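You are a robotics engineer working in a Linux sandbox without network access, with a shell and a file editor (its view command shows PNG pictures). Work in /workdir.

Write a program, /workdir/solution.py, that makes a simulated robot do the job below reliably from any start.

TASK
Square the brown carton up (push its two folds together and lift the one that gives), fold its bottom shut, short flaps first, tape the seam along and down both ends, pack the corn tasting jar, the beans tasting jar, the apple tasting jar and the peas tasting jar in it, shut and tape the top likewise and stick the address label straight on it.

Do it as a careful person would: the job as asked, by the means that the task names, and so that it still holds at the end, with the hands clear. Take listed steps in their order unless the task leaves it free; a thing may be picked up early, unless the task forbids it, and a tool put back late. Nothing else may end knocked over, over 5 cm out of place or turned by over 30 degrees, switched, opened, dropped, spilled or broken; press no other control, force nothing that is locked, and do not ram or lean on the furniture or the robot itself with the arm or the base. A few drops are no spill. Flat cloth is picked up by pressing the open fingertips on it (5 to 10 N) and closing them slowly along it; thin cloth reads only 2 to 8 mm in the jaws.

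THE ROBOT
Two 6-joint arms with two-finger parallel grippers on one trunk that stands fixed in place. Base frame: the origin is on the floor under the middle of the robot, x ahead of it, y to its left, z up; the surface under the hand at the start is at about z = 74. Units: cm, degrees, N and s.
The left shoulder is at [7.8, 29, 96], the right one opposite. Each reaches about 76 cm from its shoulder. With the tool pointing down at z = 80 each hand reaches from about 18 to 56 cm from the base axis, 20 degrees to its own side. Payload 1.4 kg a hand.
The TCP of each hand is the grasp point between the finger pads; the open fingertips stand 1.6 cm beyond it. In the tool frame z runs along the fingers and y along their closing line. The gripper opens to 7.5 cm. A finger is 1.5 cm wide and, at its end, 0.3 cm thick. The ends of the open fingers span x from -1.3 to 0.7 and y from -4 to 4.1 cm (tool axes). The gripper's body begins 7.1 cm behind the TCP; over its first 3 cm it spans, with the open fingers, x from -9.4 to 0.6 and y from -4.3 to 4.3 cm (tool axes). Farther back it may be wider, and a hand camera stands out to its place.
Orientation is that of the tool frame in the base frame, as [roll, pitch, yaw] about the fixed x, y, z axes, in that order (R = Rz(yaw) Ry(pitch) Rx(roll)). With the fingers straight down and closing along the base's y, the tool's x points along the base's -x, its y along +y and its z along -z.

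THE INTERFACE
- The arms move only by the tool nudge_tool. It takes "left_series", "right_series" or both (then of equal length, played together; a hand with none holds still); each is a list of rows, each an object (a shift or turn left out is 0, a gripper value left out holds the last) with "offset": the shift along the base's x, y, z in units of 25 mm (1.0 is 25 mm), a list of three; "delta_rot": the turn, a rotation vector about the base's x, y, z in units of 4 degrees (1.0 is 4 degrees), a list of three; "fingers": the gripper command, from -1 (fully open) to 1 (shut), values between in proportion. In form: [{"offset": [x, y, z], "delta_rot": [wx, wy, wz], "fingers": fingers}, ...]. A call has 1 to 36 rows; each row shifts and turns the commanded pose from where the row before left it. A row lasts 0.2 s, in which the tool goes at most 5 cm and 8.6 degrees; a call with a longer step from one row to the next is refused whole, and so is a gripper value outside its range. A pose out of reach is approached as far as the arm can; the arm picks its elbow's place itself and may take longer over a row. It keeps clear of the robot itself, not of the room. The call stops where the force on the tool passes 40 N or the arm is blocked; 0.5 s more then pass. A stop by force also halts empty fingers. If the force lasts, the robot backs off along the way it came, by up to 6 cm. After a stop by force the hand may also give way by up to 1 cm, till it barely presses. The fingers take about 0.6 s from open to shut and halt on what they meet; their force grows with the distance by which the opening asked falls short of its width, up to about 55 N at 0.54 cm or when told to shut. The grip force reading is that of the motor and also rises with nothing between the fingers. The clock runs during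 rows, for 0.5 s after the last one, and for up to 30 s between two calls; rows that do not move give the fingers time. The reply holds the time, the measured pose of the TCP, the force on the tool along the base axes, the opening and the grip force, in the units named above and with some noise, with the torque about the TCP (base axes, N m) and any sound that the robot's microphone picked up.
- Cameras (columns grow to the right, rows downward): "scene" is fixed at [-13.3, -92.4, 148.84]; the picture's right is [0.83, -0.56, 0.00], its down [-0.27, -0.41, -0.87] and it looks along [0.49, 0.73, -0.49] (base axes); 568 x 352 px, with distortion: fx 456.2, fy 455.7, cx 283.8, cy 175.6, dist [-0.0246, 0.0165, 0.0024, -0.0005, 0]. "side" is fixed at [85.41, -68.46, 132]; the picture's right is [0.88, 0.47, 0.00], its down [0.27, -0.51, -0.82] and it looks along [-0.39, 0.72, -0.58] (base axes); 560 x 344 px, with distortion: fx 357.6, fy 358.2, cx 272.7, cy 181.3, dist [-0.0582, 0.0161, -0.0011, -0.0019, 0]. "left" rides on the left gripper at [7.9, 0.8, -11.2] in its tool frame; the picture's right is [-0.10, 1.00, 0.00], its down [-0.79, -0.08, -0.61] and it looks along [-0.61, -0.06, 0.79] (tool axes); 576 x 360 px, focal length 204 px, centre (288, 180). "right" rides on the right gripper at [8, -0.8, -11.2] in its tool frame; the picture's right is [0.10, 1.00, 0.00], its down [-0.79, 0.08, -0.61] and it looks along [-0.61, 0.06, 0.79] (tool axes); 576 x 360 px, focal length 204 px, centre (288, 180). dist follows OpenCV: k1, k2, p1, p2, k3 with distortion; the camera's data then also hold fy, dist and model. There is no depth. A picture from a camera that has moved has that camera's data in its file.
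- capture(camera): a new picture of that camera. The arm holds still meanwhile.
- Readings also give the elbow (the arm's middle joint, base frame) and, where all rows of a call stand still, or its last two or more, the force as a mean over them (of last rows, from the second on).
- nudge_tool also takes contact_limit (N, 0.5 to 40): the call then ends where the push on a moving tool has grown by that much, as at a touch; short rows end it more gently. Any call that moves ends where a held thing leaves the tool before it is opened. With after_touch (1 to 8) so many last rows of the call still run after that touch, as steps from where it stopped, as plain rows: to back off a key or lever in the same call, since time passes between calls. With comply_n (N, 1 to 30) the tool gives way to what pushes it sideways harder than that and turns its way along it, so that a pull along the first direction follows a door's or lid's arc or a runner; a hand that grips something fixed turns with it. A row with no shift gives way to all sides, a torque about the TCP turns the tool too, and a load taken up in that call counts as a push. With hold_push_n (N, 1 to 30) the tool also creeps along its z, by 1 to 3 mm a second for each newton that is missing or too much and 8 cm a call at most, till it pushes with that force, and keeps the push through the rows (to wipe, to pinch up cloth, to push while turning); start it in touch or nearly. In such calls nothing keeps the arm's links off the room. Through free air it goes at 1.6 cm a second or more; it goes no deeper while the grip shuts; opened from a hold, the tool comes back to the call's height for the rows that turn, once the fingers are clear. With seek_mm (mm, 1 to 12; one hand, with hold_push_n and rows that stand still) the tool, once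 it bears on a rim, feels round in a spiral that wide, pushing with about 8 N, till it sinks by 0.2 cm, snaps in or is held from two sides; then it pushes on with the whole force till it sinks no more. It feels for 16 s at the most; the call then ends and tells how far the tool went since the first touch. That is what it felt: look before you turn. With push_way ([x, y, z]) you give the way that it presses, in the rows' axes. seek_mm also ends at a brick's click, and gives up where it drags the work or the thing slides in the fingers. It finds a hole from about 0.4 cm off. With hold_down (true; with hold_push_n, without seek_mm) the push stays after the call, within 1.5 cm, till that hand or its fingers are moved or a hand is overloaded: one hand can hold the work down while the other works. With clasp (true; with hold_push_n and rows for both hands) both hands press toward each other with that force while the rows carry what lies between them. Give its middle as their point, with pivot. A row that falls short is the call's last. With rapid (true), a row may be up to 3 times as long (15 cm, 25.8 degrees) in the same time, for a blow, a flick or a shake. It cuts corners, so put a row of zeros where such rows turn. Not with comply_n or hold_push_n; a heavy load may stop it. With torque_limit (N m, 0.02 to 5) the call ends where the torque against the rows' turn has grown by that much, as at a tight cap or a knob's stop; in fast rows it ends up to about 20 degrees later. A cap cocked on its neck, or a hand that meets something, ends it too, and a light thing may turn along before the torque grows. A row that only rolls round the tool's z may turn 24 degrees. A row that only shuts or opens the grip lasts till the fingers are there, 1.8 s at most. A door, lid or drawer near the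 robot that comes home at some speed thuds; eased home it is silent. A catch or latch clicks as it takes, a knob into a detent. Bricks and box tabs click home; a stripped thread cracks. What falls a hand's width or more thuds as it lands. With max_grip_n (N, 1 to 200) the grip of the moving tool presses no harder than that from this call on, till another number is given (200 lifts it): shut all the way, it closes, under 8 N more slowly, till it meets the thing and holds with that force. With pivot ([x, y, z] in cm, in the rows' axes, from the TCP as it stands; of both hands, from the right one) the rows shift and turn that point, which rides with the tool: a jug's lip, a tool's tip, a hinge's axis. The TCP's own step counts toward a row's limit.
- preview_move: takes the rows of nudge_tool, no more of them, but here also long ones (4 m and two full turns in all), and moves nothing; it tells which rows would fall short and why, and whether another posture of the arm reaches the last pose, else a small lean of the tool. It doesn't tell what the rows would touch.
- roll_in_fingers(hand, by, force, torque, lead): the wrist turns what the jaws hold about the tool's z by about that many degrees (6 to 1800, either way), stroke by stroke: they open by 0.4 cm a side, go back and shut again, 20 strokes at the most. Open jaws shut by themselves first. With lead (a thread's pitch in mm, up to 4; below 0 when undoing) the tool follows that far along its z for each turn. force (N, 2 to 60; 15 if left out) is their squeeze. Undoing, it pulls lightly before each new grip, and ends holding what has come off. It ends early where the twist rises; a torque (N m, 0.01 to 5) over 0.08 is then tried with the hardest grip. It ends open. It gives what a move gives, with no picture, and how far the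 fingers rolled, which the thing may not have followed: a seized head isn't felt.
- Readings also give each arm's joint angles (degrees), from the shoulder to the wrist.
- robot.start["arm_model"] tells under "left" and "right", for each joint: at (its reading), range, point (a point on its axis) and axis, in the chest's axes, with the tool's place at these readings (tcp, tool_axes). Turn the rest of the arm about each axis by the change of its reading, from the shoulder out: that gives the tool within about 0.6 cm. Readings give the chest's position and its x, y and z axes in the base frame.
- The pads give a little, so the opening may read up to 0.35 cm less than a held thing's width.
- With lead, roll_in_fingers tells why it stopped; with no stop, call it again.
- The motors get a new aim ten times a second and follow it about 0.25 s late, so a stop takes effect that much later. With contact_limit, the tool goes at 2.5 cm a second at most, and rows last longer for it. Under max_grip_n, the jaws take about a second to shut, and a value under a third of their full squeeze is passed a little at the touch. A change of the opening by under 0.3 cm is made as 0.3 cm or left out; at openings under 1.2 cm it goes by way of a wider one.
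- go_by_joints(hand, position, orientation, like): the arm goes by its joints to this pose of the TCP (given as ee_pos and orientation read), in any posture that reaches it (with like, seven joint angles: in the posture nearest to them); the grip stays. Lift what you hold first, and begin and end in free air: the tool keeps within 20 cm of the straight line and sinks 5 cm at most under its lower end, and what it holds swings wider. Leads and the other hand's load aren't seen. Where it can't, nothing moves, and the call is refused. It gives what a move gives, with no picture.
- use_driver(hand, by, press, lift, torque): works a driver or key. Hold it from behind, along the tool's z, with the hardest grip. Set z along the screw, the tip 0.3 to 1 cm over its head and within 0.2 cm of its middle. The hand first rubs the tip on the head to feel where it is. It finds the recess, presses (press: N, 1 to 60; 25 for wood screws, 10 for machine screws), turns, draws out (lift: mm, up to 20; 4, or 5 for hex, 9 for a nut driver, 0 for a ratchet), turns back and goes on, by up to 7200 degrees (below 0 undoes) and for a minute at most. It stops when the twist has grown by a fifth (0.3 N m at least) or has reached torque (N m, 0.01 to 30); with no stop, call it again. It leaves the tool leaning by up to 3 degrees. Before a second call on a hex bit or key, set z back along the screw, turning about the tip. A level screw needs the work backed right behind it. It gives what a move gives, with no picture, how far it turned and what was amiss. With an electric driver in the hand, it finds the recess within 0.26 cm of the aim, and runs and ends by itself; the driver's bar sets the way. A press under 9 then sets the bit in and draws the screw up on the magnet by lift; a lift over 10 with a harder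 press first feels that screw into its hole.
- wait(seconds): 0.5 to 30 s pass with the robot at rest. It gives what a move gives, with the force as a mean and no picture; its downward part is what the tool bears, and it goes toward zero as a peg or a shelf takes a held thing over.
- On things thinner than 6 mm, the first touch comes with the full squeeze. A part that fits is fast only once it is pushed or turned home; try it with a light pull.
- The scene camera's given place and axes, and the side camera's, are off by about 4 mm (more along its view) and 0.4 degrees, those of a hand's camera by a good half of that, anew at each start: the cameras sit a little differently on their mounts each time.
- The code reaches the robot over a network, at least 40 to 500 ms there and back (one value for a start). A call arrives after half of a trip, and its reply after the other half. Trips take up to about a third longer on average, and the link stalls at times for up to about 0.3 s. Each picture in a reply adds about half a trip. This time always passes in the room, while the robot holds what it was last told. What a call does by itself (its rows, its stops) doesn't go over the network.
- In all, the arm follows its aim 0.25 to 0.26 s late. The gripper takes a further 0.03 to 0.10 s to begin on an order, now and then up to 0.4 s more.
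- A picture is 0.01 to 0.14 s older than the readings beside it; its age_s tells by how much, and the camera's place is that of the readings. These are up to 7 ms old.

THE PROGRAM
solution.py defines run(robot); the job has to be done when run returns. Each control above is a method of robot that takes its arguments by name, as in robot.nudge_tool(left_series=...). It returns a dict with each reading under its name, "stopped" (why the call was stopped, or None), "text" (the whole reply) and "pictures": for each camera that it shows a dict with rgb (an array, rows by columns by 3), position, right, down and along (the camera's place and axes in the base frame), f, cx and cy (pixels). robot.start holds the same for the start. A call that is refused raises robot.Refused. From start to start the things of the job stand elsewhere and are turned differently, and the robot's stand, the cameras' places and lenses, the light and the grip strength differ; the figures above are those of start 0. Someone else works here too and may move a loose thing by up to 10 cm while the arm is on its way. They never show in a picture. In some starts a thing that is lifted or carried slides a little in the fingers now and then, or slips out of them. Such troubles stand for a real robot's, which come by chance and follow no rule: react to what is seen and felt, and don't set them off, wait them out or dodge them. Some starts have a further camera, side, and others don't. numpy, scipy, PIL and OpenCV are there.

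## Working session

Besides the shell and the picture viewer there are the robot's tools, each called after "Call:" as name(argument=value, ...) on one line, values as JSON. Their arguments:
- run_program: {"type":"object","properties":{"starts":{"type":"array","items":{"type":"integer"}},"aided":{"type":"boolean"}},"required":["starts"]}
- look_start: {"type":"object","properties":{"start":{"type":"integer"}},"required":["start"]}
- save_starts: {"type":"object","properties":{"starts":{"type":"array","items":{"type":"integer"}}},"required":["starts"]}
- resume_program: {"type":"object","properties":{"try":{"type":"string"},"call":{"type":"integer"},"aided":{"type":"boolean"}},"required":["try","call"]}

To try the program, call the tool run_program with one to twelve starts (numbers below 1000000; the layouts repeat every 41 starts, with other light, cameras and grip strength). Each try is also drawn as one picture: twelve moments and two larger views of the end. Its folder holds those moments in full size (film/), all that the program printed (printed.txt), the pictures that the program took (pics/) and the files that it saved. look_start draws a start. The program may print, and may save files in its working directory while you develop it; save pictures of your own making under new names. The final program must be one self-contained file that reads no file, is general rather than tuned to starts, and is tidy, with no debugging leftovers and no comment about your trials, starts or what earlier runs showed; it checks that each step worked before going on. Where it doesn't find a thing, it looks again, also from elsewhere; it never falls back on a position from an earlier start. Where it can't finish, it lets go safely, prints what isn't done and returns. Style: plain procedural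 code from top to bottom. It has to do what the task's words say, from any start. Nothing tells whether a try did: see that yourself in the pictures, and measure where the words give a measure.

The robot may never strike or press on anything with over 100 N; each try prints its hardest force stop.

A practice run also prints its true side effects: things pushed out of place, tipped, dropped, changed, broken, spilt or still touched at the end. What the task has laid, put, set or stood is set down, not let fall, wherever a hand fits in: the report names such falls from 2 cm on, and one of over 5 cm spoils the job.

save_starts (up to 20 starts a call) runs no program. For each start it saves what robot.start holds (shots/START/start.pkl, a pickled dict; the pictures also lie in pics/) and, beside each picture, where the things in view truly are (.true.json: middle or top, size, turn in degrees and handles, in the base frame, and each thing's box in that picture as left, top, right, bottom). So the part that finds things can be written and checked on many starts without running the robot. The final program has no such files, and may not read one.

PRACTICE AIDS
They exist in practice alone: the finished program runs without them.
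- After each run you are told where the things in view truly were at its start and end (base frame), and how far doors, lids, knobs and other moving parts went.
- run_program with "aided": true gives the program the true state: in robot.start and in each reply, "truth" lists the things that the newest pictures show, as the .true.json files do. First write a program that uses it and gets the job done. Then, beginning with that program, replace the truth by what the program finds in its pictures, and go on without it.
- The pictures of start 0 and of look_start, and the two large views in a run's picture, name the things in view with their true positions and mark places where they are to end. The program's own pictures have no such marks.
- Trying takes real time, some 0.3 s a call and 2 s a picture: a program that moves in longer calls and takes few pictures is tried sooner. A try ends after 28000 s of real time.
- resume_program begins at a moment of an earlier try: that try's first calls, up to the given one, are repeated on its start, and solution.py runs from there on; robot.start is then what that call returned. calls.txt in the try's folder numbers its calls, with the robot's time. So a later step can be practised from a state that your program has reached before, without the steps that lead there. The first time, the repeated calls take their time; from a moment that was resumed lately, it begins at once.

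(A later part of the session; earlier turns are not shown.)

```bash
cd /workdir && cat src/p4_find.py
```

```text
# ---------------------------------------------------------------- finding the things

# Joint angles from which the hands' cameras cover the table with the wrists turned every way.
SURVEY = {
    'left': [(5, 5, 100, 80, 80, 35), (45, 50, 55, 60, 100, 80), (75, -5, 120, 10, 120, 90),
             (60, 5, 130, 60, 125, -50), (40, 15, 130, -25, 95, -70), (5, 0, 120, 10, 55, -90),
             (70, 50, 45, 55, 110, -95), (65, 50, 50, 70, 130, -90), (45, 40, 70, 70, 120, -90),
             (25, 30, 90, 82, 95, -50)],
    'right': [(-25, 0, 125, 50, 55, -50), (-15, 20, 70, 70, 90, -85), (15, 25, 115, 65, 130, -55),
              (35, 35, 75, 80, 130, -80), (60, 0, 95, 80, 115, -105), (60, 30, 110, -20, 125, -95),
              (40, 25, 120, -40, 125, 100), (40, 45, 70, 45, 55, 105), (45, 35, 85, 75, 70, 100),
              (-15, 15, 105, 70, 65, 95)]}
GRAIN = 0.4     # of the grids on which things are searched for


def plan_view(views, middle, reach):
    """A grid on the level round the middle, and the median tone that the views show there, less the table's."""
    axes = [np.arange(-r, r, GRAIN) for r in np.broadcast_to(reach, 2)]
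    grid = middle + np.stack(np.meshgrid(*axes, 0, indexing='ij'), -1)[:, :, 0]
    layers = []
    for view in views:
        pixels, ahead = project(view, grid), depth(view, grid)
        seen = (ahead > 3) & (sample(view['clear'], pixels) > 990) & (unit(view['at'] - grid)[..., 2] > 0.4)
        layers.append(np.where(seen[..., None], sample(view['tone'], pixels) - LINK['wood'][view['camera']], 99))
    layers = np.sort(layers, axis=0)
    count = (layers < 99).sum(0, keepdims=True)
    median = sum(np.take_along_axis(layers, k // 2, 0)[0] for k in (np.maximum(count - 1, 0), count)) / 2
    return grid, np.where(count[0] > 0, median, 0)


def learn_wood(views):
    """Notes the tone that the table has in each camera."""
    LINK['wood'] = {camera: np.zeros(3) for camera in FAULT}
    for camera in LINK['cameras']:
        tone = plan_view([v for v in views if v['camera'] == camera], np.array([50, -10, TABLE]), (18, 50))[1]
        tone = tone[tone.any(-1)]
        redness = np.argsort(tone[:, 1])
        LINK['wood'][camera] = np.median(tone[redness[len(tone) // 2:]], axis=0)


def within(u, v, half_u, half_v):
    return (np.abs(u) < half_u) & (np.abs(v) < half_v)


def carton_shape(shear, flaps):
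    """The carton about its middle, its long side along x; the flaps' folds are given for +z, then for -z."""
    a, b = 9.5 * X, 6.75 * heading(shear)
    corners, edges, faces = [a - b, a + b, b - a, -a - b, a - b], [], []
    for k, (p, q) in enumerate(zip(corners, corners[1:])):
        along, half, count = unit(q - p), HINGE[k % 2], 5 + 2 * (k % 2)
        out = np.cross(along, Z)
        faces.append([p + 0.175 * out - half * Z, q - p, 2 * half * Z])
        edges += [pieces([c + 0.35 * out - half * Z, c + 0.35 * out + half * Z], 3) for c in (p, q)]
        for up, fold in ((Z, flaps[k] * DEG), (-Z, flaps[k + 4] * DEG)):
            reach, skin = FLAP * (np.cos(fold) * up - np.sin(fold) * out), 0.175 * (np.cos(fold) * out + np.sin(fold) * up)
            ends = np.array([p + 0.15 * along, q - 0.15 * along]) + 0.175 * out + half * up
            rim = np.array([ends[0], ends[0] + reach, ends[1] + reach, ends[1]])
            faces.append([ends[0], ends[1] - ends[0], reach])
            edges += [pieces(rim + skin, [3, count, 3]), pieces(rim - skin, [3, count, 3]), pieces(ends + skin, count)]
    return np.concatenate(edges), np.array(faces)


Kind = namedtuple('Kind', 'height sign pattern reach yaws shape boxes')
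KINDS = {
    'flat carton': Kind(
        75.0, lambda light, red, yellow: np.interp(red, [-0.9, -0.45, -0.1], [0, 1, -0.5]) * (light > -0.4),
        lambda u, v: (within(u, v, 16.4, 11.2), within(u, v, 18.4, 13.2)), 23, range(-160, 20, 4),
        placed(carton_shape(2, np.zeros(8)), 74.585 * Z, spin(X, 90)), [((0, 0, 74.6), (16.5, 11.4, 0.6))]),
    'board': Kind(
        74.8, lambda light, red, yellow: np.clip(-red, 0.4, 0.9) * (light > -0.6),
        lambda u, v: (within(u, v, 9, 8.5), within(u, v, 11, 10.5)), 16, range(0, 180, 5),
        block((0, 0, 74.4), (9, 8.5, 0.4)), [((0, 0, 74.4), (9, 8.5, 0.4))]),
    'jar': Kind(
        81.0, lambda light, red, yellow: 0.5 * np.clip(light, -0.2, 1) - yellow,
        lambda u, v: (np.hypot(u, v) < 1.8, np.abs(np.hypot(u, v) - 2.5) < 0.4), 4, [0],
        joined([ring(81 * Z, 1.75), ring(81 * Z, 2.15), ring(80.8 * Z, 2.5)]), [((0, 0, 77.5), (2.5, 2.5, 3.5))]),
    'label': Kind(
        81.5, lambda light, red, yellow: light,
        lambda u, v: (within(u, v, 5, 3), within(u - 3, v, 5.5, 5.8)), 11, range(-60, 61, 5),
        joined([block((0, 0, 81.5), (5, 3, 0.01)), block((3.55, 0, 77.6), (5.5, 6, 3.6))]),
        [((3.3, 0, 77.7), (5.9, 6, 3.75))]),
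    'gun': Kind(
        78.8, lambda light, red, yellow: np.clip(red - yellow, 0.3, 1.3),
        lambda u, v: ((np.hypot(u - 3.9, v - 1) < 3.5) | within(u + 9, v + 1.9, 5.5, 1),
                      (np.hypot(u - 3.9, v - 1) < 6.5) | within(u + 9, v + 1.9, 8, 4)), 19, range(-60, 61, 4),
        joined([ring((3.7, 0.9, 79.2), 3.82), ring((3.7, 0.9, 79.2), 5.53), block((-8.8, -1.85, 76.3), (6.45, 1, 2))]),
        [((3.9, 1, 76.9), (5.3, 5.3, 2.9)), ((11, -3, 76.9), (4.4, 3.3, 2.9)), ((-8, -1.9, 76), (7.4, 1.3, 2.2))]),
    'corner': Kind(
        TABLE, lambda light, red, yellow: np.clip(red, -0.6, 0),
        lambda u, v: (within(u - 20, v + 2, 20, 2) | within(u - 2, v + 30, 2, 30),
                      within(u - 18, v, 22, 4) | within(u, v + 28, 4, 32)), 61, range(-14, 15, 2),
        (pieces([(40, 0, TABLE), (0, 0, TABLE), (0, -100, TABLE)], [8, 25]), np.zeros((0, 3, 3))), []),
}


def footing(place):
    """Where a jar's shape begins: lower if it stands off the board."""
    return level(place, -0.8 * ('board' in SOLID and distance(level(place, 74.4), SOLID['board']) > 0))


def shape_at(kind, place):
    return placed(KINDS[kind].shape, footing(place) if kind == 'jar' else level(place, 0), spin(Z, place[2]))


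def search(views, kind, middle, reach, taken=()):
    """Roughly where (x, y, yaw) near the middle the sign of this kind of thing stands out most in its pattern."""
    height, sign, pattern, size, yaws = KINDS[kind][:5]
    grid, tone = plan_view(views, level(middle, height), np.add(reach, size))
    values, rim = sign(*np.moveaxis(tone, -1, 0)).astype(np.float32), int(size / GRAIN)
    cells = grid[:2 * rim + 1, :2 * rim + 1] - grid[rim, rim]
    places = grid[rim:-rim, rim:-rim, :2].reshape(-1, 2)
    barred = sum(norm(places - place[:2]) < 4 for place in taken)
    found = []
    for yaw in yaws:
        inside, around = pattern(cells @ heading(yaw), cells @ heading(yaw + 90))
        around = around & ~inside
        weights = (inside / inside.sum() - around / around.sum()).astype(np.float32)
        match = cv2.matchTemplate(values, weights, cv2.TM_CCORR).ravel() - 9 * barred
        found.append((match.max(), *places[match.argmax()], yaw))
    return np.array(max(found)[1:])


def settle(views, kind, place):
    """Exactly where it lies, and how well its edges agree."""
    spread = [0.6, 0.6, 0 if kind == 'jar' else 3]
    turns = (0, 180) if kind == 'flat carton' else (0,)
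    place, score = max((fit(views, lambda x: shape_at(kind, x), place + turn * Z, spread, (1, 0.3)) for turn in turns),
                       key=lambda result: result[1])
    points = shape_at(kind, place)[0].mean(1)
    framed = np.any([(sample(v['clear'], project(v, points)) > 0) & (depth(v, points) > 3) for v in views], axis=0)
    return place, score * min(1, framed.mean() / 0.75) ** 2


def locate(views, kind, middle, reach, taken=(), tries=3):
    """The best fitting of the likeliest few places, and its score."""
    taken, found = list(taken), []
    for _ in range(tries):
        taken.append(search(views, kind, middle, reach, taken))
        found.append(settle(views, kind, taken[-1]))
        if found[-1][1] > 0.36:
            break
    return max(found, key=lambda result: result[1])


def calibrate(views, matches, things):
    """Refines the faults by the edges of things (kind, place) whose sizes and heights are known."""
    def middles(x):
        return np.concatenate([shape_at(kind, place)[0].mean(1) for (kind, _), place in zip(things, x.reshape(-1, 3))])

    def misfit(x):
        points = middles(x)
        off = [(dot(project(v, points[seen]), normal) - found) / v['focus'][0] / DEG for v, seen, normal, found in marks]
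        return np.concatenate([mismatch(views, matches)] + off)

    x = np.concatenate([place for _, place in things])
    for span, tolerances in ((8, (0.8, 0.5, 0.3, 0.3)), (4, (0.3, 0.2, 0.15, 0.15)), (3, (0.15, 0.12, 0.12, 0.12))):
        shape = joined([shape_at(kind, place) for (kind, _), place in zip(things, x.reshape(-1, 3))])
        marks, offsets = [], np.arange(-span, span + 1)
        for view in views:
            seen, normal, strength = profiles(view, shape, span)
            peak = offsets[np.argmax(strength * np.exp(-(offsets / span) ** 2), axis=1)]
            strength = strength * (np.abs(offsets - peak[:, None]) < 2) + 1e-9
            found = dot(project(view, shape[0][seen].mean(1)), normal) + strength @ offsets / strength.sum(1)
            sharp = strength.max(1) > 0.2
            marks.append((view, seen[sharp], normal[sharp], found[sharp]))
        x = adjust(views, misfit, tolerances, x, [1, 1, 3] * len(things))
    return x.reshape(-1, 3)


def placard_box(views, matches):
    """The leaning placard at the back of the table, from the spots on it that two pictures show."""
    at, (a, b) = sight_lines(views, matches)
    across = np.cross(b, np.cross(a, b))
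    spots = at[0] + a * (dot(at[1] - at[0], across) / (dot(a, across) + 1e-9))[:, None] - TABLE * Z
    sure = (np.abs(mismatch(views, matches)) < 0.15) & (norm(across) > 0.15)
    spots = spots[sure & (np.abs(spots - [80, -20, 17]) < [32, 45, 11]).all(1)]
    need(len(spots) > 10, 'the back of the table is not seen')
    found = []
    for yaw in range(-45, 46):
        local = spots @ spin(Z, yaw) @ spin(Y, 31)
        close = np.exp(-((local[:, :1] - local[:, 0]) / 0.6) ** 2)
        found.append((close.sum(1).max(), yaw, local[close[close.sum(1).argmax()] > 0.2]))
    _, yaw, local = max(found)
    axes, (low, high) = spin(Z, yaw) @ spin(Y, 31), np.percentile(local[:, 1], [2, 98])
    plane = np.median(local[:, 0])
    middle = [plane + 3, (low + high) / 2, plane * np.tan(31 * DEG) + 15]
    return box(axes @ middle + TABLE * Z, [3, max(22.5, 41 - (high - low) / 2), 16], axes)


def survey():
    SOLID['table'] = [box([60, 0, TABLE - 10], [60, 120, 10])]
    SOLID['wall'] = [box([50, 48, 100], [80, 10, 60])]
    SOLID['unknown'] = [box([60, 0, 78], [60, 120, 5]), box([80, 0, 90], [22, 120, 18])]
    views = []
    park('right')
    for hand in HANDS:
        for q in SURVEY[hand]:
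            travel(hand, way_at(hand, np.array(q, float), WIDE))
            views.append(look(hand))
        park(hand)
    del SOLID['unknown']
    return views + fixed_views()


def kind_of(name):
    return 'jar' if name in JARS else name


def note(name, place):
    axes = spin(Z, place[2])
    PLACE[name] = np.array(place, float)
    SOLID[name] = [box(level(place, 0) + axes @ middle, half, axes) for middle, half in KINDS[kind_of(name)].boxes]


def name_jars(views, places):
    """The places in the order of JARS: peas are greenest, beans reddest, and corn is yellower than apple."""
    tones = [plan_view(views, level(place, TABLE + 2.5), 1.4)[1].mean((0, 1)) for place in places]
    peas, *rest, beans = sorted(range(4), key=lambda k: tones[k][1])
    apple, corn = sorted(rest, key=lambda k: tones[k][2])
    return [places[k] for k in (corn, beans, apple, peas)]


def find_things(views):
    matches = match_features(views)
    adjust(views, lambda _: mismatch(views, matches), (3, 3, 2, 1.5, 1, 0.7, 0.5, 0.35, 0.25, 0.2) + (0.15,) * 5)
    learn_wood(views)
    things = []
    for kind, middle, reach in (('corner', (23, 54), 20), ('flat carton', (43, -18), 24), ('label', (54, 12), 22),
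                                ('gun', (45, -48), 19), ('board', (37, 16), (16, 22))):
        place, score = locate(views, kind, middle, reach)
        need(score > 0.25 or kind in ('corner', 'board'), 'the %s is not found' % kind)
        things.append((kind, place))
    board, jars = things[-1][1], []
    for _ in JARS:
        place, score = locate(views, 'jar', board, 15, jars, tries=6)
        need(score > 0.2, 'a jar is not found')
        jars.append(place)
    corner, *places = calibrate(views, matches, things + [('jar', place) for place in name_jars(views, jars)])
    for name, place in zip(('flat carton', 'label', 'gun', 'board') + JARS, places):
        note(name, place)
    PLACE['corner'], axes = corner, spin(Z, corner[2])
    SOLID['wall'] = [box(level(corner, 100) + 9 * axes[:, 1], [100, 10, 60], axes)]
    SOLID['placard'] = [placard_box(views, matches)]


def on_table(points):
    """How far the points lie behind the table's front edge."""
    return (points - level(PLACE['corner'], 0)) @ heading(PLACE['corner'][2])


def glance(hand, target, far=28, turn=0):
    """A picture of the target from the hand's camera, from a place so far off and turned round it."""
    ahead, now = bearing(target - SHOULDER[hand]) + turn, AIM[hand]

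    def plan(side, slope, roll):
        R = tool(ahead + side, 72 - slope, roll)
        return [way(target - R @ ([7.9, 0, -11.2] + far * spin(Y, -22) @ Z), R, now.gap if hand in HELD else WIDE)]

    def cost(side, slope, roll):
        return (abs(side) + abs(slope - 55) + abs(roll) / 2) / 100

    best, _ = choose(hand, plan, product((-40, -20, 0, 20, 40), (30, 42, 55, 68), (-40, 0, 40)), solids(), cost,
                     enough=3, other=[AIM[OTHER[hand]]])
    travel(hand, plan(*best)[0])
    return look(hand)


def look_again(name, hand):
    """Finds a thing anew, first from where the hand is, and returns how far it has moved."""
    kind, before = kind_of(name), PLACE[name]
    taken = [PLACE[jar] for jar in JARS if jar != name and jar in PLACE and kind == 'jar']
    views = [look(hand)] + (fixed_views() if kind == 'flat carton' else [])
    for turn in (0, 35, -35, None):
        place, score = settle(views, kind, before)
        if score < 0.36:
            place, score = locate(views, kind, before, 13, taken)
        if score > (0.34 if turn == 0 else 0.28):
            note(name, place)
            return norm((place - before) * [1, 1, 0.2])
        need(turn is not None, 'the %s is lost from sight' % kind)
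        views = [glance(hand, level(before, KINDS[kind].height), 32, turn)] + (fixed_views() if turn == 0 else views)


def approach(hand, plan, moved):
    """Goes to the first waypoint of the plan till a look from there shows its thing unmoved; returns the plan."""
    for _ in range(4):
        travel(hand, plan()[0])
        if moved() < 1.5:
            ways = plan()
            travel(hand, ways[0])
            return ways
    need(False, 'a thing does not stay where it is')


# How the carton may stand: its tilt, the height of its middle and the fold of the flaps at its other end.
STANCES = {'lying': (spin(X, 90), 81.1, 0), 'on legs': (np.eye(3), 85.35, 0),
           'on end': (spin(Y, -90), 83.85, 90), 'upright': (np.eye(3), 78.7, 90)}


def carton_frame(state=None, stance=None):
    """The carton's middle and axes; x runs along its long side, z out of the end that is being worked on."""
    state, stance = CARTON['state'] if state is None else state, stance or CARTON['stance']
    tilt, height, _ = STANCES[stance]
    sunk = 6.75 * (1 - np.sin(state[3] * DEG)) * (stance == 'lying')
    return level(state, height - sunk), spin(Z, state[2]) @ tilt


def carton_model(state):
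    return placed(carton_shape(state[3], np.r_[state[4:], [STANCES[CARTON['stance']][2]] * 4]), *carton_frame(state))


def carton_boxes(state):
    return [box(corner + (a + b) / 2, [norm(a) / 2, norm(b) / 2, 0.2], unit(np.array([a, b, np.cross(a, b)])).T)
            for corner, a, b in carton_model(np.asarray(state, float))[1]]


def note_carton(state, stance=None):
    CARTON.update(state=np.array(state, float), stance=stance or CARTON['stance'])
    SOLID['carton'] = carton_boxes(CARTON['state'])


def see_carton(hand, loose=1.0, folds=6, views=None):
    """Measures the carton, which may be loose cm and its folds so many degrees off; returns how far it has moved."""
    before = CARTON['state']
    spread = np.r_[loose, loose, 4 * loose, 2 + 2 * loose, np.broadcast_to(folds, 4)]
    views = views or [glance(hand, carton_frame()[0])] + fixed_views()
    for turn in (40, -40, None):
        state, score = fit(views, carton_model, before, spread)
        if score < 0.38:
            starts = [before + np.r_[r * heading(a), np.zeros(5)] for r in (4, 9) for a in range(0, 360, 360 // (r + 2))]
            rough = [fit(views, carton_model, start, np.r_[2, 2, 10, 3, spread[4:] / 2], (1, 0.3)) for start in starts]
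            other = fit(views, carton_model, max(rough, key=lambda result: result[1])[0], spread)
            state, score = other if other[1] > score else (state, score)
        if score > 0.34:
            note_carton(state)
            return norm(state[:2] - before[:2]) + abs(state[2] - before[2]) / 6
        need(hand and turn, 'the carton is not as it should be')
        views = views + [glance(hand, carton_frame()[0], 32, turn)]


def connect(robot):
    LINK.update(robot=robot, now=robot.start, cameras=list(robot.start['pictures']))
    for hand in HANDS:
        take_as_aim(hand)
```

```bash
cd /workdir && cat src/p5_square.py src/p6_fold.py
```

```text
# ---------------------------------------------------------------- squaring the carton and standing it up

def outline(place, half_x, half_y):
    """Points round a rectangle on the table."""
    corners = np.array([(1, 1, 0), (-1, 1, 0), (-1, -1, 0), (1, -1, 0), (1, 1, 0)]) * [half_x, half_y, 0]
    return level(place, TABLE + 0.5) + pieces(corners, 10)[:, 0] @ spin(Z, place[2]).T


def others():
    return solids('table', 'flat carton', 'carton')


PUSHER = {'left': (0.2, -0.3, 1.6), 'right': (0.2, -2, 1.6)}      # the fingertips that push on the folds


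def squaring_way(hand, place, angle, force, tilt, lean, height=0.3):
    """The hand at its fold of the flat carton, pushing so hard, while the short walls stand at this angle.

    Once the walls are nearly upright, the right hand's other finger presses on the top, and that holds the carton.
    """
    ex, s = heading(place[2]), SIDE[hand]
    diagonal = (19 + 13.5 * np.cos(angle * DEG)) * ex + 13.5 * np.sin(angle * DEG) * Z
    crease = level(place, TABLE + 0.35) - np.interp(angle, [58, 88], [16.25, 12.25]) * ex
    lean = np.interp(angle, [65, 94], [lean, {'left': 35, 'right': 10}[hand]])
    if hand == 'left':
        gap, crease = 0, crease + (height + np.interp(angle, [40, 50, 60], [-0.35, 0.4, 1.2])) * Z
        push, at = force * dot(unit(diagonal), ex) * ex - np.interp(angle, [40, 50], [4, 0]) * Z, crease
    else:
        gap, crease = 4, crease + diagonal + np.interp(angle, [30, 70, 94], [height - 0.82, 0, -0.3]) * Z
        on_top = np.interp(angle, [84, 94], [0, 1])
        press = np.interp(angle, [98, 108, 120, 135], [15, 10, 6, 5]) * Z + np.interp(angle, [96, 110], [5, 2]) * ex
        push, at = (on_top - 1) * force * unit(diagonal) - on_top * press, crease - 4 * on_top * ex
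    R = spin(ex, tilt) @ tool(place[2] + 90 + 90 * s, lean, -90 * s)
    return way(crease + 0.02 * level(push, 0) - R @ PUSHER[hand], R, gap, push, at)


def squaring_plan(place):
    """How each hand is to be held for squaring the carton at this place, and the room that this leaves."""
    grips, least = {}, 9
    for hand, angles, leans in (('left', [9, 65, 95], (33, 27)), ('right', [9, 50, 70, 95, 136], (25,))):
        def plan(*grip):
            at = squaring_way(hand, place, 2, 0, *grip)
            return ([shifted(at, (0.6 + up / 5) * SIDE[hand] * heading(place[2]) + up * Z) for up in (8, 5, 0)]
                    + [squaring_way(hand, place, angle, 22 if angle < 20 else 6, *grip) for angle in angles])

        grips[hand], spare = choose(hand, plan, product((-24, -12, 0, 12, 24), leans), others(),
                                    lambda tilt, lean: abs(tilt) / 40 - lean / 40)
        least = min(least, spare)
    return grips, min(least, standing_plan(np.r_[place - 4.5 * heading(place[2]), 90], 'lying')[1])


def standing_ways(state, stance, tilt, facing, half_turn, pitch, nearer):
    """The right hand's way to the uppermost flap, on till the carton hangs from it, down at the work place, and off."""
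    if stance == 'lying':
        turn, hinge, deep, after = 0, 6.93 * heading(state[3]) + HINGE[1] * Z, 16, 'on legs'
    else:
        turn, hinge, deep, after = -90, 9.68 * Y + HINGE[0] * Z, 8.9, 'upright'
    origin, axes = carton_frame(state, stance)
    axes, place = axes @ spin(Z, turn), standing_place(after)

    def grip(origin, axes, bend=0, gap=0):
        return way(origin + axes @ (hinge + 3 * Z), axes @ spin(X, -bend) @ spin(Y, tilt) * [facing, -facing, -1], gap)

    at = grip(origin, axes, pitch, WIDE)
    ways = [shifted(at, -7.5 * at.R[:, 2]), shifted(at, 0.6 * Z), shifted(at, 2.8 * Z - 1.5 * axes[:, 2], 1.2 + pitch / 35)]
    for raised in np.linspace(pitch, 78, 4):
        height = TABLE + 1.2 + (deep - hinge[2]) * np.sin(raised * DEG) + hinge[1] * np.cos(raised * DEG)
        ways.append(grip(level(origin + (place - origin) * nearer * raised / 78, height), axes @ spin(X, -raised)))
    down = grip(level(place, STANCES[after][1]), spin(Z, place[2] + turn + half_turn))
    return ways + [shifted(down, 2.5 * Z), down, shifted(down, 6 * Z - 3 * heading(place[2]), 4)]


def standing_plan(state, stance):
    options = product((-24, -12, 0, 12, 24), (1, -1), (0, 180), (20, 35), (0.4, 1))
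    grip, spare = choose('right', lambda *grip: standing_ways(state, stance, *grip), options, others(),
                         lambda tilt, facing, half_turn, pitch, nearer: (abs(tilt) + pitch) / 60)
    return standing_ways(state, stance, *grip), spare


def squaring_place(gain):
    """The nearest place with room to square the carton; it is worth moving only for this gain in room."""
    now = PLACE['flat carton']
    places = np.array([now] + list(product(range(30, 48, 2), range(-32, -3, 2), range(-125, -44, 10))))
    best = -99, now
    for place in places[np.argsort(norm((places - now) * [1, 1, 0.25]))]:
        swept = distance(np.array([outline(p, 17.2, 11.4) for p in np.linspace(now, place, 9)]), others()).min(1)
        spare = min(swept.min() + max(0, 1 - swept[0]), on_table(outline(place, 16.5, 4.5)).min() + 2)
        if spare > best[0]:
            spare = min(spare + 0.3, squaring_plan(place)[1]) + gain * (place == now).all()
            best = max(best, (spare, place), key=lambda result: result[0])
        if best[0] > 1.2:
            break
    return best[1]


def sliding_ways(goal):
    """For each hand, its way to draw the flat carton to the goal with the fingertips pressed on it."""
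    now, ways = PLACE['flat carton'], {}
    for hand, spots in (('left', (-14, -9)), ('right', (4, 9, 13))):
        def plan(along, across, twist, lean, roll):
            tips = [level(place, TABLE + 0.9) + spin(Z, place[2]) @ [along, across, 0] for place in np.linspace(now, goal, 5)]
            R = tool(bearing(tips[2] - SHOULDER[hand]) + twist, lean, roll)
            drawn = [way(tip - 1.6 * R[:, 2], R, 0, -7 * Z + 2.3 * unit(tip - last)) for last, tip in zip(tips[:1] + tips, tips)]
            return [shifted(drawn[0], up * Z) for up in (6, 0.7)] + drawn + [shifted(drawn[-1], up * Z) for up in (0.7, 6)]

        options = product(spots, (-8, -3, 2), (-25, 0, 25), (0, 20, 40, 55), (-50, 0, 50))
        grip, _ = choose(hand, plan, options, others(), other=ways.get('left'),
                         cost=lambda along, across, twist, lean, roll: (abs(across) - abs(along)) / 30 + (lean + abs(roll)) / 200)
        ways[hand] = plan(*grip)
    return ways


def slide_flat(goal):
    ways = sliding_ways(goal)
    for hand in HANDS:
        park(hand)
    for hand in HANDS:
        travel(hand, ways[hand][0])
    if look_again('flat carton', 'right') < 1.5:
        travel('right', ways['right'][0])
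        for part, step in ((slice(1, 2), 2), (slice(2, -1), 0.8), (slice(-1, None), 2)):
            move({hand: ways[hand][part] for hand in HANDS}, step=step)
        note('flat carton', goal)
        look_again('flat carton', 'right')


def raise_walls(place, grips, height):
    """Pushes the folds together and lifts the right one; False, with the hands off again, if it does not give.

    It only gives to a push along the line between its creases, so both fingertips first feel for the table.
    """
    def both(angles, forces):
        move({hand: [squaring_way(hand, place, *push, *grips[hand], wanted[hand]) for push in zip(angles, forces)]
              for hand in HANDS}, step=0.7, turn=2.5)
        return norm(fingertip('right') - fingertip('left'))

    def fingertip(hand):
        return here(hand).p + here(hand).R @ PUSHER[hand]

    def hands_at(heights, push=0):
        move({hand: [way(w.p + heights[hand] * Z, w.R, w.gap, -push * Z)] for hand, w in beside.items()}, step=0.3)
        return {hand: np.clip(fingertip(hand)[2] - TABLE, -0.9, 1.6) for hand in HANDS}

    ex = heading(place[2])
    beside = {hand: shifted(squaring_way(hand, place, 2, 0, *grips[hand], 0), off * ex)
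              for hand, off in (('left', -0.6), ('right', 0.8))}
    move({hand: [shifted(w, 1.3 * Z)] for hand, w in beside.items()}, step=1.5)
    table = hands_at(hands_at({'left': 0, 'right': 0}, 5), 2.5)
    wanted = {'left': table['left'] - 0.3, 'right': table['right'] + height}
    wanted['right'] += 0.7 * (wanted['right'] - hands_at(wanted)['right'])
    hands_at(wanted)
    go('right', shifted(AIM['right'], -1.6 * ex), step=0.4)
    place = place + dot(fingertip('left') - level(place, 0) + 16.25 * ex, ex) * ex
    span = both([2, 2], [8, 9])
    if (abs(span - 32.5) > 1.6 or abs(both([9, 9], [22, 22]) - span) > 1.6
            or abs(both([16, 28, 40], [22, 14, 8]) - span + 1.9) > 1.3):
        both([2], [1])
        move({hand: [shifted(AIM[hand], 1.5 * Z), shifted(w, 6 * Z)] for hand, w in beside.items()}, step=1.5)
        return False
    both(range(43, 96, 4), [6] * 14)
    note_carton(np.r_[place - 2.8 * ex, 91, np.zeros(4)], 'lying')
    PLACE['flat carton'] = place
    del SOLID['flat carton']
    return True


def overbend(place, grip):
    """Bends the corners well past square and holds them there, since they spring back."""
    ex = heading(place[2])
    go('left', shifted(AIM['left'], -0.7 * ex + Z), shifted(AIM['left'], -2.2 * ex + 8 * Z), step=2)
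    park('left')
    bent = [squaring_way('right', place, angle, 0, *grip) for angle in range(97, 137, 3)]
    go('right', *bent, step=0.8, turn=2.5)
    pause(15)
    eased = [way(w.p, w.R, w.gap, -7 * Z) for w in bent[::-1]]
    go('right', *eased, shifted(bent[0], 2 * ex + 0.5 * Z), shifted(bent[0], 4 * ex + 5 * Z), step=0.8, turn=2.5)
    note_carton(np.r_[place - 4.5 * ex, 90, np.zeros(4)])


def square_up():
    PLACE['work'] = work_place()
    heights = [0.6, 0.45, 0.75, 0.6, 0.3, 0.9]
    for gain in [0.5] + [1.2] * 11:
        goal = squaring_place(gain)
        if (goal != PLACE['flat carton']).any():
            slide_flat(goal)
            continue
        grips, _ = squaring_plan(goal)
        ready = {hand: shifted(squaring_way(hand, goal, 2, 0, *grips[hand]), 1.6 * SIDE[hand] * heading(goal[2]) + 5 * Z)
                 for hand in ('right', 'left')}
        for hand in ready:
            travel(hand, ready[hand])
        if look_again('flat carton', 'right') < 0.7:
            travel('right', ready['right'])
            if raise_walls(PLACE['flat carton'], grips, heights.pop(0)):
                overbend(PLACE['flat carton'], grips['right'])
                see_carton('right', loose=2.5, folds=3)
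                need(CARTON['state'][3] > 70, 'the carton does not stay square')
                return
            need(heights, 'the carton does not open')
    need(False, 'there is no room to square the carton')


def polar(place):
    """How far and which way the place lies from the right shoulder, and how it is turned against that way."""
    out = level(place - SHOULDER['right'], 0)
    return np.array([norm(out), bearing(out), place[2] - bearing(out)])


def clear_place(radius, first, turn, spots=()):
    """A place for the carton on an arc round the right shoulder, as near the first bearing as there is room.

    At the spots, which are given in the carton's axes, a tool or a finger needs room too.
    """
    def worth(place):
        rooms = [distance(level(place, 0) + spin(Z, place[2]) @ spot, others()) - 4 for spot in spots]
        return min(0, distance(outline(place, 9.9, 8.1), others()).min() - 1.5, *rooms) + 0.06 * place[2]

    return max((level(SHOULDER['right'] + radius * heading(a), a + turn) for a in np.arange(first, 0, -0.5)), key=worth)


def work_place():
    """Where the flaps are folded, as (x, y, yaw): within the right hand's reach, and as near the left as can be."""
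    for azimuth in range(30, 0, -1):
        place = level(SHOULDER['right'] + 41 * heading(azimuth), -30)
        if distance(outline(place, 9.9, 7.1), others()).min() > 3:
            break
    return place + max(0, 1 - on_table(outline(place, 9.9, 7.1)).min()) * X


def standing_place(stance):
    return PLACE['work'] if stance == 'on legs' else clear_place(42, 19, -13.5)


def stand_up(stance):
    """Takes the carton by its uppermost flap and stands it at the work place with that end up."""
    for _ in range(3):
        ways = approach('right', lambda: standing_plan(CARTON['state'], CARTON['stance'])[0],
                        lambda: see_carton('right', 0.7, 3, [look('right')] + fixed_views()))
        go('right', ways[1], step=1.5)
        set_jaws('right', ways[2].gap)
        go('right', ways[2], step=1)
        if set_jaws('right', 0, 6, max_grip_n=25) > 0.12:
            break
        go('right', ways[1], ways[0])
    else:
        need(False, 'the carton\'s flap is not gripped')
    go('right', *ways[3:-3], step=1.2, turn=5)
    above, down, clear = ways[-3:]
    note_carton(np.r_[standing_place(stance), CARTON['state'][3:]], stance)
    hold('right', down, 0.7, carton_frame()[0], carton_model(CARTON['state'])[0][::5, 0], 0.3)
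    travel('right', above, without=['carton'], step=2, turn=5)
    go('right', shifted(down, 0.6 * Z), step=0.6)
    del HELD['right']
    set_jaws('right', 4, max_grip_n=200)
    go('right', clear, step=1.5)
    see_carton('right', loose=2, folds=8)
    draw_carton(standing_place(stance))


def draw_carton(goal):
    """Draws the open carton to the goal (x, y, yaw) by its right flap, unless it is there."""
    def plan():
        def ways(lean):
            places, z = np.linspace(CARTON['state'][:3], goal, 5), carton_frame()[0][2] + HINGE[1] + 3
            drawn = [way(level(place, z) - 6.93 * heading(place[2] + 90), tool(place[2], lean), 0) for place in places]
            return [shifted(drawn[0], 7 * Z, 4), shifted(drawn[0], gap=4)] + drawn + [shifted(drawn[-1], 7 * Z, 3)]

        return ways(*choose('right', ways, product(range(0, 46, 5)), others(), lambda lean: lean / 30)[0])

    for _ in range(4):
        if (np.abs(CARTON['state'][:3] - goal) < [2, 2, 5]).all():
            return
        _, at, *drawn, clear = approach('right', plan, see_from_here)
        go('right', at, step=1.5)
        set_jaws('right', 0, 6, max_grip_n=40)
        go('right', *drawn, step=0.7, turn=3)
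        set_jaws('right', 3, max_grip_n=200)
        go('right', clear, step=1.5)
        note_carton(np.r_[goal, CARTON['state'][3:]])
        see_carton('right', 1.2)
    need(False, 'the carton does not go where it is drawn')
# ---------------------------------------------------------------- folding the flaps

FINGERTIP = np.array([0.2, 0, 1.6])
FAR, LEFT, NEAR, RIGHT = range(4)


def folded(flap, angle):
    state = CARTON['state'].copy()
    state[4 + flap] = angle
    return state


def flap_spot(flap, angle, out_from_hinge, aside=0):
    """A spot on the outside of the flap at this angle, the flap's normal, and the force that folds it there."""
    corner, along, reach = carton_model(folded(flap, angle))[1][3 * flap + 1]
    out = unit(np.cross(along, reach))
    spot = corner + along / 2 + aside * unit(along) + out_from_hinge * unit(reach) + 0.2 * out
    return spot, out, -np.interp(angle, [0, 12, 90], [0, 1.5, 1.6]) * norm(along) / max(out_from_hinge, 1) * out


def pushing_ways(hand, flap, last, levers, other):
    """The hand's way down to the flap, on with it to the last angle, and off.

    Spread fingers keep the carton from turning or racking; a hand that cannot reach so pushes with shut ones.
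    """
    def plan(swing, lean, skew, roll=None):
        last_pose, ways = tool(inward, lean) if roll is None else tool(ahead + skew, lean, roll - skew), []
        for (spot, out, force), R in zip(spots, spin(heading(inward + 90), np.linspace(swing, 0, 9)) @ last_pose):
            R, gap = (spin(out, skew) @ R, 4.5) if roll is None else (R, 0)
            ways.append(way(spot - R @ FINGERTIP, R, gap, force, spot))
        before = shifted(ways[0], -1.8 * heading(inward))
        return [shifted(before, 1.5 * Z), before] + ways + [shifted(ways[-1], 2 * Z - last / 22 * heading(inward))]

    def cost(swing, lean, skew, roll=None):
        return (abs(lean - 56) + abs(skew) + swing / 3 if roll is None else lean + 30) / 60

    angles = np.linspace(CARTON['state'][4 + flap], last, 9)
    spots = [flap_spot(flap, angle, np.interp(angle, [50, 84], levers)) for angle in angles]
    inward, ahead = CARTON['state'][2] + 180 + 90 * flap, bearing(spots[0][0] - SHOULDER[hand])
    carton = [carton_boxes(folded(flap, angle)) for angle in np.r_[angles[0], angles[0], np.maximum(angles, last / 4), last]]
    options = list(product((0, 15, 30), range(42, 71, 4), range(-45, 46, 9)))
    if flap == LEFT:
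        options += product([0], range(12, 53, 8), range(-30, 91, 20), range(-90, 91, 20))
    return plan(*choose(hand, plan, options, others(), cost, near=carton, other=other[:1] * 10 + other[-1:] * 2)[0])


def straddling_way(angle, lever, aside=0):
    """The open right hand, its fingers in line with the carton and the far one on the outside of the far flap."""
    (spot, _, force), left = flap_spot(FAR, angle, lever, aside), CARTON['state'][2] + 90
    for R in spin(heading(left), np.arange(0, -44, -3)) @ tool(left, 16):
        w = way(spot - R @ (FINGERTIP - 3.85 * Y), R, WIDE, force, spot)
        if commanded('right', shifted(w, 1.5 * Z + 1.5 * heading(left - 90)))[2] > 3:
            break
    return w


def see_from_here(folds=6):
    return see_carton(None, 0.7, folds, [look(camera) for camera in HANDS] + fixed_views())


def push_backed(hand, ways, at):
    """The hand goes through the waypoints while the other one meets their level push at that point."""
    still = AIM[OTHER[hand]]
    backing = [still._replace(push=still.push + way(*still[:2], 0, -0.85 * level(w.push, 0), at).push) for w in ways]
    move({hand: ways, OTHER[hand]: backing}, step=0.6, turn=3)


def fold_short_flaps():
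    """Each hand backs the carton while the other folds a flap; in the end the right one holds both down."""
    ahead = heading(CARTON['state'][2])
    far = [straddling_way(angle, 5.7) for angle in np.linspace(CARTON['state'][4 + FAR], 97, 9)]
    backing = pushing_ways('left', NEAR, 0, (0.8, 0.8), far)
    travel('left', backing[0])
    go('left', *backing[1:3], step=1)
    travel('right', shifted(far[0], 1.3 * ahead + 2 * Z))
    go('right', shifted(far[0], 1.3 * ahead), step=1)
    push_backed('right', far, backing[2].p)
    go('right', *[shifted(w, 0.5 * Z) for w in far[:3:-1]], shifted(far[1], 2.5 * ahead), step=1)
    note_carton(folded(FAR, 50))
    go('left', backing[0], step=1)
    see_from_here([10, 3, 3, 3])
    backing = straddling_way(0, -0.3)
    near = pushing_ways('left', NEAR, 84, (5.8, 3), [backing, straddling_way(94, 5.7, -3.3)])
    go('right', shifted(backing, 1.3 * ahead), backing, step=1)
    travel('left', near[0])
    push_backed('left', near[1:-1], backing.p)
    far = [straddling_way(angle, 5.7, -3.3) for angle in (30, 50, 65, 80, 94)]
    go('right', shifted(backing, ahead), shifted(straddling_way(10, 6), ahead), shifted(far[0], Z), step=1.5)
    go('right', *[shifted(w) for w in far[1:-1]], way(*far[-1][:2], WIDE, -6.5 * Z), step=0.6, turn=3)
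    go('left', shifted(near[-2], Z), near[-1], step=0.8)
    need(here('right').p[2] - AIM['right'].p[2] < 1.5, 'the short flaps do not go down')
    note_carton(np.r_[CARTON['state'][:4], 92, CARTON['state'][5], 92, CARTON['state'][7]])


def pinching_ways():
    """The left hand's way to the near corner of the left flap, round with it till it traps the short flaps, and off."""
    def plan(lean, aside):
        ways = []
        for angle in np.linspace(CARTON['state'][4 + LEFT], 48, 5):
            (spot, out, _), R = flap_spot(LEFT, angle, 4.6, aside), spin(heading(yaw), angle) @ tool(yaw, lean)
            ways.append(way(spot - 0.2 * out, R, 0, -1.5 * Z))
        before, after = (shifted(w, -6 * w.R[:, 2], 3) for w in (ways[0], ways[-1]))
        return [before, shifted(ways[0], gap=3)] + ways + [after]

    yaw = CARTON['state'][2]
    return plan(*choose('left', plan, product(range(45, 96, 5), (6, 7.8)), others(), other=[AIM['right']])[0])


def push_shut(hand, flap):
    ways = approach(hand, lambda: pushing_ways(hand, flap, 90, (5.8, 4.3), [AIM[OTHER[hand]]]), see_from_here)
    push_backed(hand, ways[1:-1] + [way(*ways[-2][:2], ways[-2].gap, -14 * Z)], flap_spot(LEFT, 0, 0)[0])
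    need(here(hand).p[2] - AIM[hand].p[2] < 1.3, 'a long flap does not go down')
    note_carton(folded(flap, 90))
    return ways


def fold_long_flaps():
    pinch = approach('left', pinching_ways, see_from_here)
    go('left', pinch[1], step=1.2)
    need(set_jaws('left', 0, 6, max_grip_n=40) > 0.12, 'a long flap is not gripped')
    go('left', *pinch[2:-1], step=0.6, turn=4)
    note_carton(folded(LEFT, 47))
    go('right', shifted(AIM['right'], -9 * AIM['right'].R[:, 2]), step=1.5)
    ways = {'right': push_shut('right', RIGHT)}
    set_jaws('left', 3, max_grip_n=200)
    go('left', pinch[-1], step=1.2)
    note_carton(folded(LEFT, 26))
    ways['left'] = push_shut('left', LEFT)
    pause(10)
    move({hand: [shifted(ways[hand][k], Z) for k in (-2, -5, 1)] for hand in HANDS}, step=1)
    note_carton(np.r_[CARTON['state'][:4], 85, 55, 85, 55])
    park('left')
    see_carton('right', 0.7, [5, 10, 5, 10])
    need((CARTON['state'][4:] > [72, 30, 72, 30]).all(), 'the flaps have sprung open')
```

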